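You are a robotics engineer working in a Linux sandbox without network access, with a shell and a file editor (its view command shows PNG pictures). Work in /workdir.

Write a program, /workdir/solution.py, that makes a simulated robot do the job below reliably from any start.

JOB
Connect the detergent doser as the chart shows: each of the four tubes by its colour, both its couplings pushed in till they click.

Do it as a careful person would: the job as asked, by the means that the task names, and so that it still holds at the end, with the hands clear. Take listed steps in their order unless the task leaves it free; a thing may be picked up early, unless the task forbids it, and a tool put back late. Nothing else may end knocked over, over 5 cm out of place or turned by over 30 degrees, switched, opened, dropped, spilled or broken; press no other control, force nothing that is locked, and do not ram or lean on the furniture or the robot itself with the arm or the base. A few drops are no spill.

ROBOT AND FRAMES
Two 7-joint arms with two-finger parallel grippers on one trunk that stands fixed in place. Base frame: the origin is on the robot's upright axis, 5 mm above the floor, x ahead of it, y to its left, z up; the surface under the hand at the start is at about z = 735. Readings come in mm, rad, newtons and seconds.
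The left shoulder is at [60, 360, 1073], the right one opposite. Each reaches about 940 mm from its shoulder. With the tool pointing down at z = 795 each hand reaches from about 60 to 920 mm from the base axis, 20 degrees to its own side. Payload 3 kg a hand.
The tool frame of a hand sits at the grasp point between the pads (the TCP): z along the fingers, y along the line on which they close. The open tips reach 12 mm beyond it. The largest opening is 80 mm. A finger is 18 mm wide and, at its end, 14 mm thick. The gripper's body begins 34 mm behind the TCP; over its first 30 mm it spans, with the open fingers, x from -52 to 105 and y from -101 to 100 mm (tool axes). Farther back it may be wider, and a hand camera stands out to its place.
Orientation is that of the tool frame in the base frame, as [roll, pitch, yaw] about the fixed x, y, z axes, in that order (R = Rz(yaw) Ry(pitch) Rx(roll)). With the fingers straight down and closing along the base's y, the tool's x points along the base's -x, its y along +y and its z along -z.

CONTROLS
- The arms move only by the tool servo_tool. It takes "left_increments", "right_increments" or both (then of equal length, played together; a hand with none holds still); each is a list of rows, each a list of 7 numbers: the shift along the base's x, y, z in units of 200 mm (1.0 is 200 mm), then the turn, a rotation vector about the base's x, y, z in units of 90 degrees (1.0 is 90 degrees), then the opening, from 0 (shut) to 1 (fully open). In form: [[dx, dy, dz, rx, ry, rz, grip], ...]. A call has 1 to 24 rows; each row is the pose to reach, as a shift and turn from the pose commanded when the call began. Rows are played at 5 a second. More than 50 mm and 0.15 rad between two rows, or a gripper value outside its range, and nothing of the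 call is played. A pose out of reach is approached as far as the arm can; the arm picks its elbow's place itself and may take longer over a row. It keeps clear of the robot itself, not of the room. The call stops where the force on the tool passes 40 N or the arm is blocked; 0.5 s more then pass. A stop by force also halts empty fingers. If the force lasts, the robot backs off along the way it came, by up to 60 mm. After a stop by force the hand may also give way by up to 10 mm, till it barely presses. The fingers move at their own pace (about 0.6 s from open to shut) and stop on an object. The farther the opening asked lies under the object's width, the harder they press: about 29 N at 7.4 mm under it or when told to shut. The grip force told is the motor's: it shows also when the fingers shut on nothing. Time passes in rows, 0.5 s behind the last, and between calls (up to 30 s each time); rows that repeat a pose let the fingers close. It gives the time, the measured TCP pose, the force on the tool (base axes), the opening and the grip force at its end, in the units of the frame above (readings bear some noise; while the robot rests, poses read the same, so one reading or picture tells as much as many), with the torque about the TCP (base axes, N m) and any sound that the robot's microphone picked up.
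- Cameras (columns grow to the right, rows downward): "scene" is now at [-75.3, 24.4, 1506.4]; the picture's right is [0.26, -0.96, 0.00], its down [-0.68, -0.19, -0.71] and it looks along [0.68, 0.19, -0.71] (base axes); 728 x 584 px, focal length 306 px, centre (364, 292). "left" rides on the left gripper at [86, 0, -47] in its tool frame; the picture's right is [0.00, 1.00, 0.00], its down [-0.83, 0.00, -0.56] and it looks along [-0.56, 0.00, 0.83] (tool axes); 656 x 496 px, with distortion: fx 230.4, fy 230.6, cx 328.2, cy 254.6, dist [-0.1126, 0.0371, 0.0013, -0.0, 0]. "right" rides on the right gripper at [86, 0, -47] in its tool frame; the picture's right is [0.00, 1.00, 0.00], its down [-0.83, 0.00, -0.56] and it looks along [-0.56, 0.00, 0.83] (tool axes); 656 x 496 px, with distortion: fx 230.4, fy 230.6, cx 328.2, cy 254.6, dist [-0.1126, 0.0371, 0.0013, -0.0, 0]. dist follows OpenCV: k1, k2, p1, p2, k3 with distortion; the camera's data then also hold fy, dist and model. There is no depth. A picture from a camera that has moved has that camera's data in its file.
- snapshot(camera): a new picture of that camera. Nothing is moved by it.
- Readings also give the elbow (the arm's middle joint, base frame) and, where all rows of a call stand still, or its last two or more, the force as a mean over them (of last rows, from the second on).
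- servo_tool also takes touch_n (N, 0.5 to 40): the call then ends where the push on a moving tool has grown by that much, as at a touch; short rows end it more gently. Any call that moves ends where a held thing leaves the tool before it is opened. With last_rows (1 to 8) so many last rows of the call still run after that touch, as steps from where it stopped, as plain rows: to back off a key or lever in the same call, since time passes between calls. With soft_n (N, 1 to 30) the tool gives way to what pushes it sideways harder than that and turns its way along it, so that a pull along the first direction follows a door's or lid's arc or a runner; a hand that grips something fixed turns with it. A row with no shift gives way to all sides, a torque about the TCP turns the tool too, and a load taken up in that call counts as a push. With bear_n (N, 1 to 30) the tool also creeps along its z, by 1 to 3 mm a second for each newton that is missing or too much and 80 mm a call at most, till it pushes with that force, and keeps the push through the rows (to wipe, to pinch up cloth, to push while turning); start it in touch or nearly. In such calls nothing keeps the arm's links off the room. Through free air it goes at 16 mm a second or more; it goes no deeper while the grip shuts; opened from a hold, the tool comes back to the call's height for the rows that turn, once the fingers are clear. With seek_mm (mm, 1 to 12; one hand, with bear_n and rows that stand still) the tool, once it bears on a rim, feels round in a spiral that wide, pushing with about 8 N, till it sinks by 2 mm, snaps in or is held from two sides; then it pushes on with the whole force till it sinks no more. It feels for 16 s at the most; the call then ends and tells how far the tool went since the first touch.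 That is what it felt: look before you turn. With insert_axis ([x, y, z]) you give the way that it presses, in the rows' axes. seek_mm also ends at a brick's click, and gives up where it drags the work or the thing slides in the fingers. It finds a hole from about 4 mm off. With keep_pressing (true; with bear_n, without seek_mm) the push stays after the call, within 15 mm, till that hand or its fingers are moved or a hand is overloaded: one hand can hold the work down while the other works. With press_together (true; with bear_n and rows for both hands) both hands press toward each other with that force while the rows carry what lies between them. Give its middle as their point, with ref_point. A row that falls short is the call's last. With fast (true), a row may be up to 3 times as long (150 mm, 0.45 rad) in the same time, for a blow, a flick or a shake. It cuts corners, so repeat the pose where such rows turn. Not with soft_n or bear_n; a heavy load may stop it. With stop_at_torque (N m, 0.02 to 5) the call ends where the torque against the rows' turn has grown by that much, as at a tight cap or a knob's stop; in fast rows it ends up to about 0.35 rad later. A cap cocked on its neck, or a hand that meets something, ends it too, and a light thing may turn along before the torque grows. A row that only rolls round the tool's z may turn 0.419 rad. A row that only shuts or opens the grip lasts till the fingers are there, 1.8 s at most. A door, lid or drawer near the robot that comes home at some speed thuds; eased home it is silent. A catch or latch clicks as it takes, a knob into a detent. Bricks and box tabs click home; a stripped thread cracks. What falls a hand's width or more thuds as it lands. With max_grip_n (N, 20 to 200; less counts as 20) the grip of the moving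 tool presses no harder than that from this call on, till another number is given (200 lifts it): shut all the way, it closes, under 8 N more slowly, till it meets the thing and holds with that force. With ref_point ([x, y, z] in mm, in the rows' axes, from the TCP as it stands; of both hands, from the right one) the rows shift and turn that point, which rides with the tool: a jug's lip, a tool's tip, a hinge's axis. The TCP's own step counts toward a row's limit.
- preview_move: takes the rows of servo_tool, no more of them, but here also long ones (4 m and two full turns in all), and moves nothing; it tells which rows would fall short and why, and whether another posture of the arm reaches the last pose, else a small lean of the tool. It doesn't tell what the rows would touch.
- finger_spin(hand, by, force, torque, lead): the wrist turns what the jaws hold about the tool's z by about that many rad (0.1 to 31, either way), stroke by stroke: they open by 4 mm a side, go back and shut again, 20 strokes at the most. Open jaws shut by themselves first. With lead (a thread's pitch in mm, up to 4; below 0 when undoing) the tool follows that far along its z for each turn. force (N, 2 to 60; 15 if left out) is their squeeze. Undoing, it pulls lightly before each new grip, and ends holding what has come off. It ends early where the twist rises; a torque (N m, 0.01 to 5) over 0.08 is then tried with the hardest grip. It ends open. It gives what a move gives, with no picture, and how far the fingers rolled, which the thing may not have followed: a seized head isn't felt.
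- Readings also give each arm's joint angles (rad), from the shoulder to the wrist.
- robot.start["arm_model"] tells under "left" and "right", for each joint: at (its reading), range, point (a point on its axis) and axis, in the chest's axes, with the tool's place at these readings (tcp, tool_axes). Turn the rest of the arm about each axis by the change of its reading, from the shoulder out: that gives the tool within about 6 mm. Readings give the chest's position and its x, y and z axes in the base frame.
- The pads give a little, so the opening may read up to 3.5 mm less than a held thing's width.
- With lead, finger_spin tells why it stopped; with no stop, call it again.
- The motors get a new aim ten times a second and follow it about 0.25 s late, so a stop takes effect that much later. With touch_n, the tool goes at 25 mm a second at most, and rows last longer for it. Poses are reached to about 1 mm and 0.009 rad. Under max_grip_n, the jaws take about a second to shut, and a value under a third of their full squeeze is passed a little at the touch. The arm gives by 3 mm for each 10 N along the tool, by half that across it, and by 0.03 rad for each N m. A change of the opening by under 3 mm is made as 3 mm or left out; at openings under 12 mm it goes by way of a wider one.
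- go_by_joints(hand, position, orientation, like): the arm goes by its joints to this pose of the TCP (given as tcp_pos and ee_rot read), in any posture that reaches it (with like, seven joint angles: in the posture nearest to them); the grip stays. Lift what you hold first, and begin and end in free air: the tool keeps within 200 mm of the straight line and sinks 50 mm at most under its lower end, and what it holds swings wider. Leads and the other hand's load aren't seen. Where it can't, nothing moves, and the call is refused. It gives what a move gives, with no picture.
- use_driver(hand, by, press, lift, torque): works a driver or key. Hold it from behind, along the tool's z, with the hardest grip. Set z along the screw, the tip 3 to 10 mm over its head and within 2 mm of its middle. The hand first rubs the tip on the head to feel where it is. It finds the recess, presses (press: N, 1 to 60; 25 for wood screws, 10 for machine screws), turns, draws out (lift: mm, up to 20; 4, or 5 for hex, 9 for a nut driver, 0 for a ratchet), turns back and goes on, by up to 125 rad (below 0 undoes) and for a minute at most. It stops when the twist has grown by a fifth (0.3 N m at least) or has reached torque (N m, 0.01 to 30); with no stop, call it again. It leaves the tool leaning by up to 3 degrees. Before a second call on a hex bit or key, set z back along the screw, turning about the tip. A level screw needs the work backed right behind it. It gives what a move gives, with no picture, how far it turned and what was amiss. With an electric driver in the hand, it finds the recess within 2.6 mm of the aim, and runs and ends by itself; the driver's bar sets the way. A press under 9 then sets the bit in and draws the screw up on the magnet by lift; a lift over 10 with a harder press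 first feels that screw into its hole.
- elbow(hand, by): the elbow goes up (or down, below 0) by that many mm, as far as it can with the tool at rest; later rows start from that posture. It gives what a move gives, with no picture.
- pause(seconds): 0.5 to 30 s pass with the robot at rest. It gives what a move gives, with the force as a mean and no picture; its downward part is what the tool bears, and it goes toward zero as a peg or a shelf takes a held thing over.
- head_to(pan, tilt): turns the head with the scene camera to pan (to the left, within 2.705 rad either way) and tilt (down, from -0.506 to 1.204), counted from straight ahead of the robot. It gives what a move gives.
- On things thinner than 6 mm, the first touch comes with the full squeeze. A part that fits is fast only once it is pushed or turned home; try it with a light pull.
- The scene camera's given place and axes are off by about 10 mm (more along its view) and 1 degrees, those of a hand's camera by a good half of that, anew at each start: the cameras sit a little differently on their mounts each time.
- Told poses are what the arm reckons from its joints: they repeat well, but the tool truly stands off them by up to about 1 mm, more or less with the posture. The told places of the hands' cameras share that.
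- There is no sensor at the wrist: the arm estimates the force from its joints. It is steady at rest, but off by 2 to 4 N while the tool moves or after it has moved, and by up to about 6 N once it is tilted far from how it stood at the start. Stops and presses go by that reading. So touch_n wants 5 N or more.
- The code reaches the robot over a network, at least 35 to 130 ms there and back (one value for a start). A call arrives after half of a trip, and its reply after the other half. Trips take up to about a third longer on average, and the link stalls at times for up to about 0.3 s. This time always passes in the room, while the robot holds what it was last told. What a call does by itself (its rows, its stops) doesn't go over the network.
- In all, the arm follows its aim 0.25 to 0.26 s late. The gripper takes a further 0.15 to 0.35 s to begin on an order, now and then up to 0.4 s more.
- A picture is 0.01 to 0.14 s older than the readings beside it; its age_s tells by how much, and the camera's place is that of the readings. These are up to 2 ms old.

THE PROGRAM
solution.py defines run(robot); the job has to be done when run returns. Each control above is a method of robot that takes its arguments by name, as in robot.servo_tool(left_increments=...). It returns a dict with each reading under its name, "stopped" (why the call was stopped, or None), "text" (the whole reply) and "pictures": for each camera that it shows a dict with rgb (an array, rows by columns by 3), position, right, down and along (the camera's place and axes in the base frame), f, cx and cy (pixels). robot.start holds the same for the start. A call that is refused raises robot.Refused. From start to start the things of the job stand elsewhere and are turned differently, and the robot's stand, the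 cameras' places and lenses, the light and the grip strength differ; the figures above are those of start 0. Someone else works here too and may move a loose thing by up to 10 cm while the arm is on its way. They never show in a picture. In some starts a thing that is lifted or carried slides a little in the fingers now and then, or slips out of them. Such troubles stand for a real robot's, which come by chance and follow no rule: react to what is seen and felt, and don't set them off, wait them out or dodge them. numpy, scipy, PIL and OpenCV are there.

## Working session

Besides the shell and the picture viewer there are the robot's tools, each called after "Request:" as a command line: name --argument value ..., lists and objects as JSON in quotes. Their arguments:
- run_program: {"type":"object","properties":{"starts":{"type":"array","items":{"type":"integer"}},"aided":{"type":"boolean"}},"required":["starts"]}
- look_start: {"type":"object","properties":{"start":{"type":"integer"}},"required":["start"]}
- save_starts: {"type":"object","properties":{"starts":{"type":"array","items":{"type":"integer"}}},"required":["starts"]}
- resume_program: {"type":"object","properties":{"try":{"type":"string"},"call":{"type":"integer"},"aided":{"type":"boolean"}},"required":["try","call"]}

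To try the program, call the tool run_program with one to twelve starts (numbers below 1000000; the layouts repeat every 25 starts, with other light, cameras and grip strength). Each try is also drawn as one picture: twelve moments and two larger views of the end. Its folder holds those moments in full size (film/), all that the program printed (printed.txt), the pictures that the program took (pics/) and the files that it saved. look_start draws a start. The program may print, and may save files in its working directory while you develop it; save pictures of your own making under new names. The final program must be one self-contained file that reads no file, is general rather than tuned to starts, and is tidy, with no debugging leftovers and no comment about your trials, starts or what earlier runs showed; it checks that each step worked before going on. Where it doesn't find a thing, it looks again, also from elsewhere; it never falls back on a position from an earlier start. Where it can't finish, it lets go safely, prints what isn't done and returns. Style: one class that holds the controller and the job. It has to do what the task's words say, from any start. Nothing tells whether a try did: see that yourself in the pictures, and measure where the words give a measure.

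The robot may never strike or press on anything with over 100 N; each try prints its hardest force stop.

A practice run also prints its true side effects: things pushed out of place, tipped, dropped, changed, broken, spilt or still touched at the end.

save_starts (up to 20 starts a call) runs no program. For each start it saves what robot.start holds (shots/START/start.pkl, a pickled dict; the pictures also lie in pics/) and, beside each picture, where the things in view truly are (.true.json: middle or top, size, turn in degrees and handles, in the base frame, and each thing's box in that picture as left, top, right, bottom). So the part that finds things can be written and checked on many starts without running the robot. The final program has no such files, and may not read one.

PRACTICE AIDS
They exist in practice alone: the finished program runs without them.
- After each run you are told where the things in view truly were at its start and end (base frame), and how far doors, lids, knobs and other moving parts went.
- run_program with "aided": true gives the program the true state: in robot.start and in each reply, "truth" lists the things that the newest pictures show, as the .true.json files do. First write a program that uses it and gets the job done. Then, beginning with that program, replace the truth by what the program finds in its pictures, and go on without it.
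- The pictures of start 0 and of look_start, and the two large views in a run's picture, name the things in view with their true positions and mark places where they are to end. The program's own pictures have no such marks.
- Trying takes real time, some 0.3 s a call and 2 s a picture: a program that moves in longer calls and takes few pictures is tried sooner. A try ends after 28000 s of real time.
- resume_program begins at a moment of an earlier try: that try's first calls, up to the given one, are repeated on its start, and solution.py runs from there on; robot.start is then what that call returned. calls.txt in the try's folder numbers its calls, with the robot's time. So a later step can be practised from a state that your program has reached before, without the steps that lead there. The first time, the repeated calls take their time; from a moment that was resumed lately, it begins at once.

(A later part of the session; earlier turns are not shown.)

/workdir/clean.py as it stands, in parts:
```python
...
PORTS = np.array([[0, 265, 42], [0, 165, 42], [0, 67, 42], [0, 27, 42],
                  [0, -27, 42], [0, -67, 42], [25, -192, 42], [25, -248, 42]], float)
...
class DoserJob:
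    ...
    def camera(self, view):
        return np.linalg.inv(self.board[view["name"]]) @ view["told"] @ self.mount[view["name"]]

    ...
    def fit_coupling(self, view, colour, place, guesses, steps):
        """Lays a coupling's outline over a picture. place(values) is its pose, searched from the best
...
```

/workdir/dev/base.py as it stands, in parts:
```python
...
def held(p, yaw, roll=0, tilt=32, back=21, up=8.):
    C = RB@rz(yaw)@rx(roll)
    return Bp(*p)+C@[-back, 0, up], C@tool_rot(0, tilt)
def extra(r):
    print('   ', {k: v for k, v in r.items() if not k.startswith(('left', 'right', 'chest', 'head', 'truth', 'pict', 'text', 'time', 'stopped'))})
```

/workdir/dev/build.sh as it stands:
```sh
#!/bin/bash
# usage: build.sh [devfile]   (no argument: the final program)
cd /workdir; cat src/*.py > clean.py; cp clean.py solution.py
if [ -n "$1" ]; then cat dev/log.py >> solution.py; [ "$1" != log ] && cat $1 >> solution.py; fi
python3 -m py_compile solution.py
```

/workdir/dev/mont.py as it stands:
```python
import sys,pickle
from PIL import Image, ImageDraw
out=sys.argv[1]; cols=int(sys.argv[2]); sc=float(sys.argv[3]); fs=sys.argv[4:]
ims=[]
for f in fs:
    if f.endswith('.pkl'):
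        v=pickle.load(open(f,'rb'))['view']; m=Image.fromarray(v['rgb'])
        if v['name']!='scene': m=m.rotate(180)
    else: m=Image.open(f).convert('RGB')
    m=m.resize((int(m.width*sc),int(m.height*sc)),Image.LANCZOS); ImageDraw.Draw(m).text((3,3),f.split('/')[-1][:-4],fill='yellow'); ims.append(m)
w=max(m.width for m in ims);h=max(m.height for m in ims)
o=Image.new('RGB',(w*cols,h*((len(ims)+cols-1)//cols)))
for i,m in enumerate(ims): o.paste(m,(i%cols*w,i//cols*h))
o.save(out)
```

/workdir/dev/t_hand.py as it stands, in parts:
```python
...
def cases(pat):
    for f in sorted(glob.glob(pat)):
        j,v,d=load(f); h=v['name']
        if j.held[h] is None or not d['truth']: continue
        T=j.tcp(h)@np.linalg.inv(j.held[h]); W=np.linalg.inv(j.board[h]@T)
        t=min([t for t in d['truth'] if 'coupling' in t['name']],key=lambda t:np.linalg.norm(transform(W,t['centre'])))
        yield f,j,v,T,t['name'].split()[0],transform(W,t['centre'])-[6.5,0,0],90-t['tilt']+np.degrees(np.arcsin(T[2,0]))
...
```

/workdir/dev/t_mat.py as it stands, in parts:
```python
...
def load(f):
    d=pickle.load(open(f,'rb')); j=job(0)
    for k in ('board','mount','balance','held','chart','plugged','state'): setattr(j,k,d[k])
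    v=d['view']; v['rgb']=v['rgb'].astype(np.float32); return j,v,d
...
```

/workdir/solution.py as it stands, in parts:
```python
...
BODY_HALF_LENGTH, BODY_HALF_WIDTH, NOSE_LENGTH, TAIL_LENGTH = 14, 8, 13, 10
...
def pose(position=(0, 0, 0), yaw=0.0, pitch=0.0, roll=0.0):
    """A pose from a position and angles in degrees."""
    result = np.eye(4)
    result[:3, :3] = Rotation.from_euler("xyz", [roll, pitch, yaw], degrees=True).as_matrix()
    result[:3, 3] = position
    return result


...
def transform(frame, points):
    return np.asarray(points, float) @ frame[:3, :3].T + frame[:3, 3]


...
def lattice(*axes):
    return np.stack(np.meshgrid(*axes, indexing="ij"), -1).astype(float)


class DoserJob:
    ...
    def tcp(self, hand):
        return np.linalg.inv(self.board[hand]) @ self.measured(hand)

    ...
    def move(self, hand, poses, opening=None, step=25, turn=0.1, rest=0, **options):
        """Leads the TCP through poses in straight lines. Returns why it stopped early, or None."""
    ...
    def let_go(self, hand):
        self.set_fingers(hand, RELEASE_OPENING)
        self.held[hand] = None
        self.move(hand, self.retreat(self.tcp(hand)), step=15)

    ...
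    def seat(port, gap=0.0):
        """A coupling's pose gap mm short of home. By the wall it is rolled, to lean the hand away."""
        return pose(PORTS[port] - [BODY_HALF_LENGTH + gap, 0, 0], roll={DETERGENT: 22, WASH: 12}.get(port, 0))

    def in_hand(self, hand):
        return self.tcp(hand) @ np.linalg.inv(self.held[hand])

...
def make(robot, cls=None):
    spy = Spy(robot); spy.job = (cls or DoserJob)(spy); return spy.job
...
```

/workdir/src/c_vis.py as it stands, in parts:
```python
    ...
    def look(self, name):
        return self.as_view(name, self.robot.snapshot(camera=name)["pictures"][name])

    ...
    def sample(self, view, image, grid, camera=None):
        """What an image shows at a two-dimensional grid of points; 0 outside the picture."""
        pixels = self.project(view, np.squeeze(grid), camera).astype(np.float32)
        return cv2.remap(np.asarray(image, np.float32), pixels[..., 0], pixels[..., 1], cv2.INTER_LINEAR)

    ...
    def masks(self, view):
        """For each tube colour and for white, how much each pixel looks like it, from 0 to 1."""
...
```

View /workdir/pics/a.png

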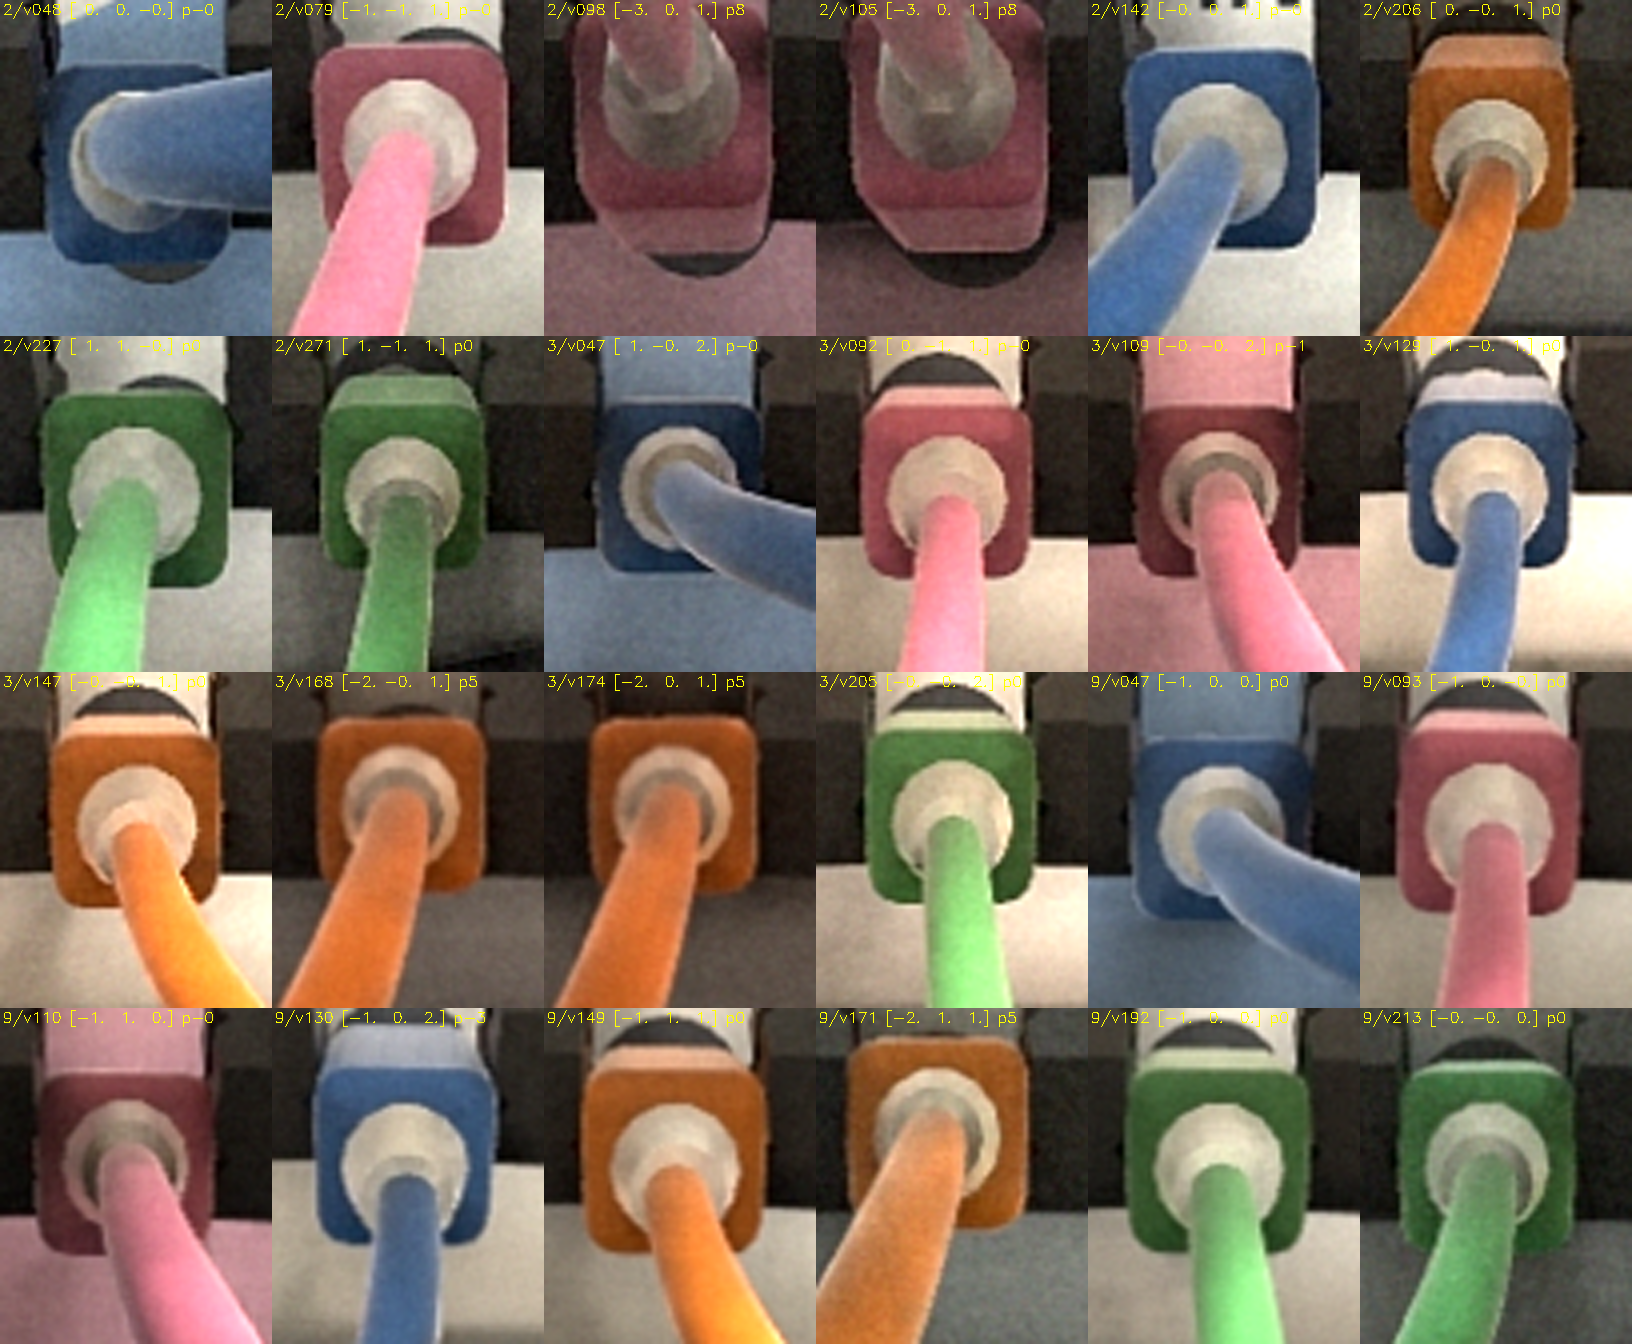

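```bash
cd /workdir && cat >> src/c_vis.py <<'E'
    def back_face(self, view, colour, frame):
        """How far ahead of and above its believed place a held coupling's back face shows, or None."""
        cell, best = 0.25, (0.45, None)
        y, z = np.meshgrid(*[np.arange(-10, 10.1, cell)] * 2, indexing="ij")
        outline = np.hypot(*np.maximum(np.abs([y, z]) - (BODY_HALF_WIDTH - 2.5), 0)) < 2.5
        template = (outline & (np.hypot(y, z) > 5.5)).astype(np.float32)[:, 6:-6]
        ys, zs = np.arange(-13, 13.1, cell), np.arange(-22.5, 22.6, cell)
        for ahead in range(-12, 13):
            grid = transform(frame, lattice([ahead - BODY_HALF_LENGTH], ys, zs))
            image = self.sample(view, self.masks(view)[colour], grid)
            _, score, _, (column, _) = cv2.minMaxLoc(cv2.matchTemplate(image, template, cv2.TM_CCOEFF_NORMED))
            if score > best[0]:
                best = score, np.array([ahead, zs[column + template.shape[1] // 2], score * 100])
        return best[1]

E
dev/build.sh log; cat > /tmp/t.py <<'E'
exec(open('dev/t_hand.py').read().rsplit("if __name__",1)[0])
for f,j,v,T,col,e,p in cases('runs/00[67]*/v*[pt].pkl'):
    if np.abs(e).max()>10: continue
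    print(f[5:],col,'truth',round(e[0],1),round(e[2]+20.5*np.sin(np.radians(p)),1),'p',round(p,1),'  seen',j.back_face(v,col,T))
E
python3 /tmp/t.py
cat > dev/t2.py <<'E'
def restore(robot, f):
    j = make(robot); d = pickle.load(open(f, 'rb'))
    for k in ('board', 'mount', 'balance', 'held', 'chart', 'plugged'): setattr(j, k, d[k])
    return j
def run(robot):
    f, hand, port = CASE
    j = make(robot)
    for k, x in pickle.loads(f).items(): setattr(j, k, x)
    j.opening[hand] = 0
    for beyond, rock in ((3, 0), (7, 0), (7, 3), (7, 6), (7, 9), (7, 12), (7, 0)):
        j.move(hand, [j.seat(port, -beyond) @ pose((21, 0, -0.1 * beyond), pitch=-rock) @ pose((-21, 0, 0)) @ j.held[hand]], step=2, turn=0.03, rest=1)
        print(beyond, rock, j.in_hand(hand)[:3, 3] - j.seat(port)[:3, 3], j.state[hand + '_force'], j.state[hand + '_wrist_torque'], j.sounds)
        if 'snap' in j.sounds: break
    j.move(hand, [j.tcp(hand)]); j.let_go(hand); j.look(hand)
E
cat > dev/case.py <<'E'
# case.py devfile pkl extra...: builds solution.py with the job's state from a saved view
import sys,pickle,os
d=pickle.load(open(sys.argv[2],'rb')); b=pickle.dumps({k:v for k,v in d.items() if k not in ('view','truth','state')})
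os.system('dev/build.sh '+sys.argv[1]); open('solution.py','a').write(f"\nCASE=({b!r},{sys.argv[3] if len(sys.argv)>3 else ''})\n")
E
python3 dev/case.py dev/t2.py runs/007_start2/v098_left_connect.pkl "'left',1"; sed -n 97,101p runs/007_start2/calls.txt | cut -c1-150
```

```text
006_start0/v045_left_connect.pkl blue truth 0.9 0.5 p -0.2   seen [ 4.   0.  60.5]
006_start0/v048_left_connect.pkl blue truth 1.3 0.2 p -0.1   seen [ 3.   0.2 64.3]
006_start0/v089_left_connect.pkl pink truth 0.8 -0.3 p -0.1   seen [ 4.  -0.2 76.4]
006_start0/v092_left_connect.pkl pink truth 1.1 -0.5 p -0.4   seen [ 3.   0.  77.2]
006_start0/v105_left_connect.pkl pink truth 1.8 -0.4 p -0.1   seen [ 4.   0.2 66.7]
006_start0/v108_left_connect.pkl pink truth 1.3 0.7 p 0.5   seen [ 1.   0.2 68.3]
006_start0/v124_left_connect.pkl blue truth 1.8 -2.3 p -1.0   seen [ 6.  -3.  76.9]
006_start0/v127_left_connect.pkl blue truth 1.4 -2.2 p -2.2   seen [ 5.  -2.2 76.7]
006_start0/v140_left_connect.pkl orange truth 0.8 0.5 p 0.0   seen [ 4.   0.  72.8]
006_start0/v143_left_connect.pkl orange truth 0.4 0.3 p -0.3   seen [ 2.   0.2 73.3]
006_start0/v159_right_connect.pkl orange truth -1.1 1.0 p 5.1   seen [ 0.   2.5 64.2]
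006_start0/v162_right_connect.pkl orange truth -1.2 1.8 p 5.1   seen [-2.   2.5 65.1]
006_start0/v178_left_connect.pkl green truth -0.3 0.4 p 0.1   seen [ 3.   0.8 81.5]
006_start0/v181_left_connect.pkl green truth -0.1 0.9 p -0.9   seen [ 3.   0.8 81.4]
006_start0/v198_right_connect.pkl green truth -0.3 -1.3 p -0.2   seen [ 5.  -0.2 76.1]
006_start0/v201_right_connect.pkl green truth -0.6 -0.7 p -0.6   seen [ 4.  -0.2 72.8]
007_start2/v044_left_grasp.pkl blue truth 0.4 0.1 p -0.1   seen [ 7.   0.8 62.5]
007_start2/v048_left_connect.pkl blue truth 0.4 -0.0 p -0.0   seen [ 4.   0.  59.3]
007_start2/v075_left_grasp.pkl pink truth -1.6 1.1 p 0.0   seen [ 2.   1.  75.4]
007_start2/v079_left_connect.pkl pink truth -1.2 0.7 p -0.2   seen [ 3.   0.8 73.4]
007_start2/v095_left_grasp.pkl pink truth -2.6 4.3 p 8.8   seen None
007_start2/v098_left_connect.pkl pink truth -2.8 4.0 p 8.0   seen [ 0.   4.5 72.9]
007_start2/v105_left_connect.pkl pink truth -3.0 4.2 p 8.0   seen [-2.   4.8 74.9]
007_start2/v138_left_grasp.pkl blue truth -0.8 1.1 p -0.1   seen [ 2.   0.8 76. ]
007_start2/v142_left_connect.pkl blue truth -0.3 0.9 p -0.2   seen [ 4.   0.5 74.6]
007_start2/v202_right_grasp.pkl orange truth -0.5 0.8 p 0.2   seen [-2.   1.2 80.3]
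007_start2/v206_right_connect.pkl orange truth 0.2 1.2 p 0.1   seen [ 1.   0.8 76. ]
007_start2/v223_left_grasp.pkl green truth 0.9 0.1 p -0.1   seen [ 5.   0.2 69.8]
007_start2/v227_left_connect.pkl green truth 0.5 -0.1 p 0.3   seen [ 5.   0.2 75. ]
007_start2/v267_right_grasp.pkl green truth -0.7 0.7 p 0.1   seen [ 3.   0.5 69.8]
007_start2/v271_right_connect.pkl green truth 0.6 1.5 p 0.1   seen [ 2.   0.5 77.2]
007_start3/v043_left_grasp.pkl blue truth -0.8 0.5 p -0.0   seen [ 3.   0.8 72.8]
007_start3/v047_left_connect.pkl blue truth 0.7 1.6 p -0.2   seen [ 4.   0.8 61.9]
007_start3/v065_right_grasp.pkl orange truth -1.5 0.0 p -0.2   seen [-3.   0.8 85.8]
007_start3/v088_left_grasp.pkl pink truth 0.0 0.6 p 0.2   seen [ 2.   0.  83.6]
007_start3/v092_left_connect.pkl pink truth 0.1 0.7 p -0.1   seen [ 2.   0.2 76.4]
007_start3/v106_left_grasp.pkl pink truth 0.1 0.2 p -1.3   seen [ 2.   0.5 71. ]
007_start3/v109_left_connect.pkl pink truth -0.4 1.3 p -1.0   seen [ 3.   0.5 72.5]
007_start3/v125_left_grasp.pkl blue truth 1.2 0.5 p -0.2   seen [ 4.   0.2 73.8]
007_start3/v129_left_connect.pkl blue truth 0.9 0.8 p 0.2   seen [ 6.  -0.2 72.4]
007_start3/v144_left_grasp.pkl orange truth -0.5 0.5 p -0.1   seen [-1.   1.  80.5]
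007_start3/v147_left_connect.pkl orange truth -0.4 1.0 p 0.1   seen [ 2.   0.5 72.5]
007_start3/v164_right_grasp.pkl orange truth -1.9 2.8 p 5.0   seen [-5.   3.  69.2]
007_start3/v168_right_connect.pkl orange truth -2.0 2.6 p 5.0   seen [-2.   3.  71.4]
007_start3/v174_right_connect.pkl orange truth -1.9 2.5 p 4.9   seen [-5.   3.5 72.1]
007_start3/v201_left_grasp.pkl green truth -0.9 0.6 p 0.1   seen [ 3.   0.5 81.3]
007_start3/v205_left_connect.pkl green truth -0.1 1.6 p 0.0   seen [ 3.   0.8 76.8]
007_start3/v223_right_grasp.pkl green truth -0.7 0.0 p -0.1   seen [ 2.   0.2 77.3]
007_start9/v043_left_grasp.pkl blue truth -0.8 -0.1 p 0.2   seen [ 5.   0.  70.1]
007_start9/v047_left_connect.pkl blue truth -0.8 0.1 p 0.3   seen [ 2.   0.2 65.2]
007_start9/v066_right_grasp.pkl orange truth -0.9 0.0 p 0.0   seen [ 0.   0.5 84.5]
007_start9/v089_left_grasp.pkl pink truth -1.0 -0.1 p 0.2   seen [ 1.   1.  82.8]
007_start9/v093_left_connect.pkl pink truth -0.6 -0.0 p 0.1   seen [ 2.   0.8 76.8]
007_start9/v107_left_grasp.pkl pink truth -0.6 -0.2 p -0.1   seen [ 3.   0.5 67.2]
007_start9/v110_left_connect.pkl pink truth -0.6 0.0 p -0.1   seen [ 3.   0.5 72.5]
007_start9/v126_left_grasp.pkl blue truth -1.6 0.9 p 0.1   seen [ 3.   1.  76.1]
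007_start9/v130_left_connect.pkl blue truth -1.0 0.6 p -3.0   seen [ 4.   0.2 75.8]
007_start9/v146_left_grasp.pkl orange truth -0.9 -0.2 p -0.2   seen [-2.   0.2 83.5]
007_start9/v149_left_connect.pkl orange truth -1.2 0.8 p 0.2   seen [ 0.   0.5 72.6]
007_start9/v167_right_grasp.pkl orange truth -0.7 2.8 p 4.9   seen [-3.   3.2 68.1]
007_start9/v171_right_connect.pkl orange truth -2.1 3.2 p 5.1   seen [ 1.   3.  70.3]
007_start9/v188_left_grasp.pkl green truth -0.9 -0.1 p 0.0   seen [ 2.   0.5 79. ]
007_start9/v192_left_connect.pkl green truth -0.9 0.4 p 0.0   seen [ 3.   0.  77.5]
007_start9/v209_right_grasp.pkl green truth 0.3 0.0 p 0.0   seen [ 3.   0.5 78. ]
007_start9/v213_right_connect.pkl green truth -0.0 0.1 p 0.0   seen [ 3.   0.  78.6]
97 144.5 s servo_tool
98 144.6 s snapshot
99 146.3 s servo_tool
100 148.1 s servo_tool
101 149.3 s servo_tool
```

Request:
resume_program --try "007_start2" --call 99 --aided true

```text
start 2: the program ran to its end; ended at 157 s after 9 calls; force stops 0; side effects: none; picture: runs/008_start2/film.png
truly, at the start (base frame, mm): green tube middle [517.0, 136.0, 754.0]; green coupling middle [492.0, 347.0, 758.0], turned -91.0 degrees; green coupling middle [540.0, -75.0, 758.0], turned -125.0 degrees; blue tube middle [556.0, 201.0, 754.0]; blue coupling middle [532.0, 412.0, 758.0], turned -103.0 degrees; blue coupling middle [580.0, -10.0, 758.0], turned -100.0 degrees; orange tube middle [610.0, 146.0, 754.0]; orange coupling middle [586.0, 357.0, 758.0], turned -89.0 degrees; orange coupling middle [634.0, -65.0, 758.0], turned -109.0 degrees; pink tube middle [650.0, 211.0, 754.0]; pink coupling middle [626.0, 422.0, 758.0], turned -103.0 degrees; pink coupling middle [674.0, 0.0, 758.0], turned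 -100.0 degrees; inlet block middle [794.0, -9.0, 789.0], turned -84.0 degrees; tube chart middle [922.0, 141.0, 883.0], turned -84.0 degrees; dosing pump middle [757.0, 208.0, 805.0], turned -84.0 degrees
truly, at the end (base frame, mm): green tube middle [517.0, 136.0, 754.0]; green coupling middle [493.0, 347.0, 758.0], turned 8.0 degrees; green coupling middle [540.0, -75.0, 758.0], turned -175.0 degrees; blue tube middle [563.0, 325.0, 764.0]; blue coupling middle [678.0, 466.0, 792.0], turned 96.0 degrees; blue coupling middle [538.0, 119.0, 758.0], turned 29.0 degrees; orange tube middle [611.0, 145.0, 754.0]; orange coupling middle [586.0, 356.0, 758.0], turned 62.0 degrees; orange coupling middle [633.0, -66.0, 758.0], turned 156.0 degrees; pink tube middle [594.0, 262.0, 773.0]; pink coupling middle [689.0, 367.0, 792.0], turned 7.0 degrees; pink coupling middle [711.0, 176.0, 792.0], turned -135.0 degrees; softener canister middle [739.0, 372.0, 821.0], turned -84.0 degrees; detergent canister middle [728.0, 472.0, 821.0], turned -84.0 degrees; dosing pump middle [757.0, 208.0, 805.0], turned -83.0 degrees; doser work board middle [743.0, 222.0, 771.0], turned -84.0 degrees
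3 0 [-1.3  0.1  0.9] [-15.4, -3.2, 3.1] [0.01, 0.22, 0.37]  
7 0 [-1.2  0.1  1. ] [-29.2, -4.5, 4.0] [0.0, 0.16, 0.37]   
7 3 [ 0.6  0.2 -0. ] [-21.8, -4.5, 5.1] [0.21, 0.27, 0.29]    
7 6 [ 3.4  0.3 -1. ] [-14.8, -4.3, 3.6] [0.09, 0.29, 0.29]     
7 9 [ 4.5  0.1 -2. ] [-10.0, -3.9, 5.1] [0.28, 0.26, 0.43]      snap
```

```bash
cd /workdir && cat > /tmp/t.py <<'E'
exec(open('dev/t_mat.py').read().split("if __name__")[0])
import glob
for f in sorted(glob.glob('runs/007*[39]/v*run.pkl'))+glob.glob('runs/006*/v190*'):
    j,v,d=load(f); eye=j.camera(v)[:3,3]; out=[]
    for p in range(8):
        if abs(PORTS[p][1]-eye[1])>110: continue
        s,val,sh=j.fit_coupling(v,j.chart[p],lambda x:j.seat(p,x[0])@pose((0,x[1],0)),[(0,0),(4,0),(8,0)],(1,1))
        out.append((p,val.round(1).tolist(),sh.round(2).tolist()))
    print(f[5:],eye,out)
E
python3 /tmp/t.py; python3 dev/mont.py pics/a.png 2 1 runs/007_start9/v*run.pkl
```

```text
007_start3/v253_right_run.pkl [-121.3 -221.   205.3] [(6, [-12.5, -11.5], [0.0, 0.28]), (7, [-13.0, -4.4], [0.0, 0.72])]
007_start3/v258_left_run.pkl [-116.3   48.7  202.5] [(2, [-1.2, -0.5], [0.93, 0.64]), (3, [-1.6, -1.0], [0.94, 0.78]), (4, [-1.6, -0.6], [0.93, 0.82])]
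007_start3/v261_left_run.pkl [-116.6  201.9  202.8] [(0, [-0.5, -0.4], [0.96, 0.52]), (1, [-1.0, -0.4], [0.97, 0.57])]
007_start9/v224_left_run.pkl [-111.8   49.   197.4] [(2, [-0.1, -0.6], [0.93, 0.64]), (3, [-0.2, -0.9], [0.93, 0.74]), (4, [-1.6, -0.5], [0.95, 0.81])]
007_start9/v226_left_run.pkl [-111.2  200.5  197.9] [(0, [-0.9, -0.6], [0.97, 0.5]), (1, [-1.6, -0.5], [0.97, 0.55])]
006_start0/v190_right_find.pkl [-172.9 -191.4  251.5] [(6, [-8.0, 0.0], [0.0, 0.01]), (7, [-0.4, -0.8], [0.86, 0.44])]
```

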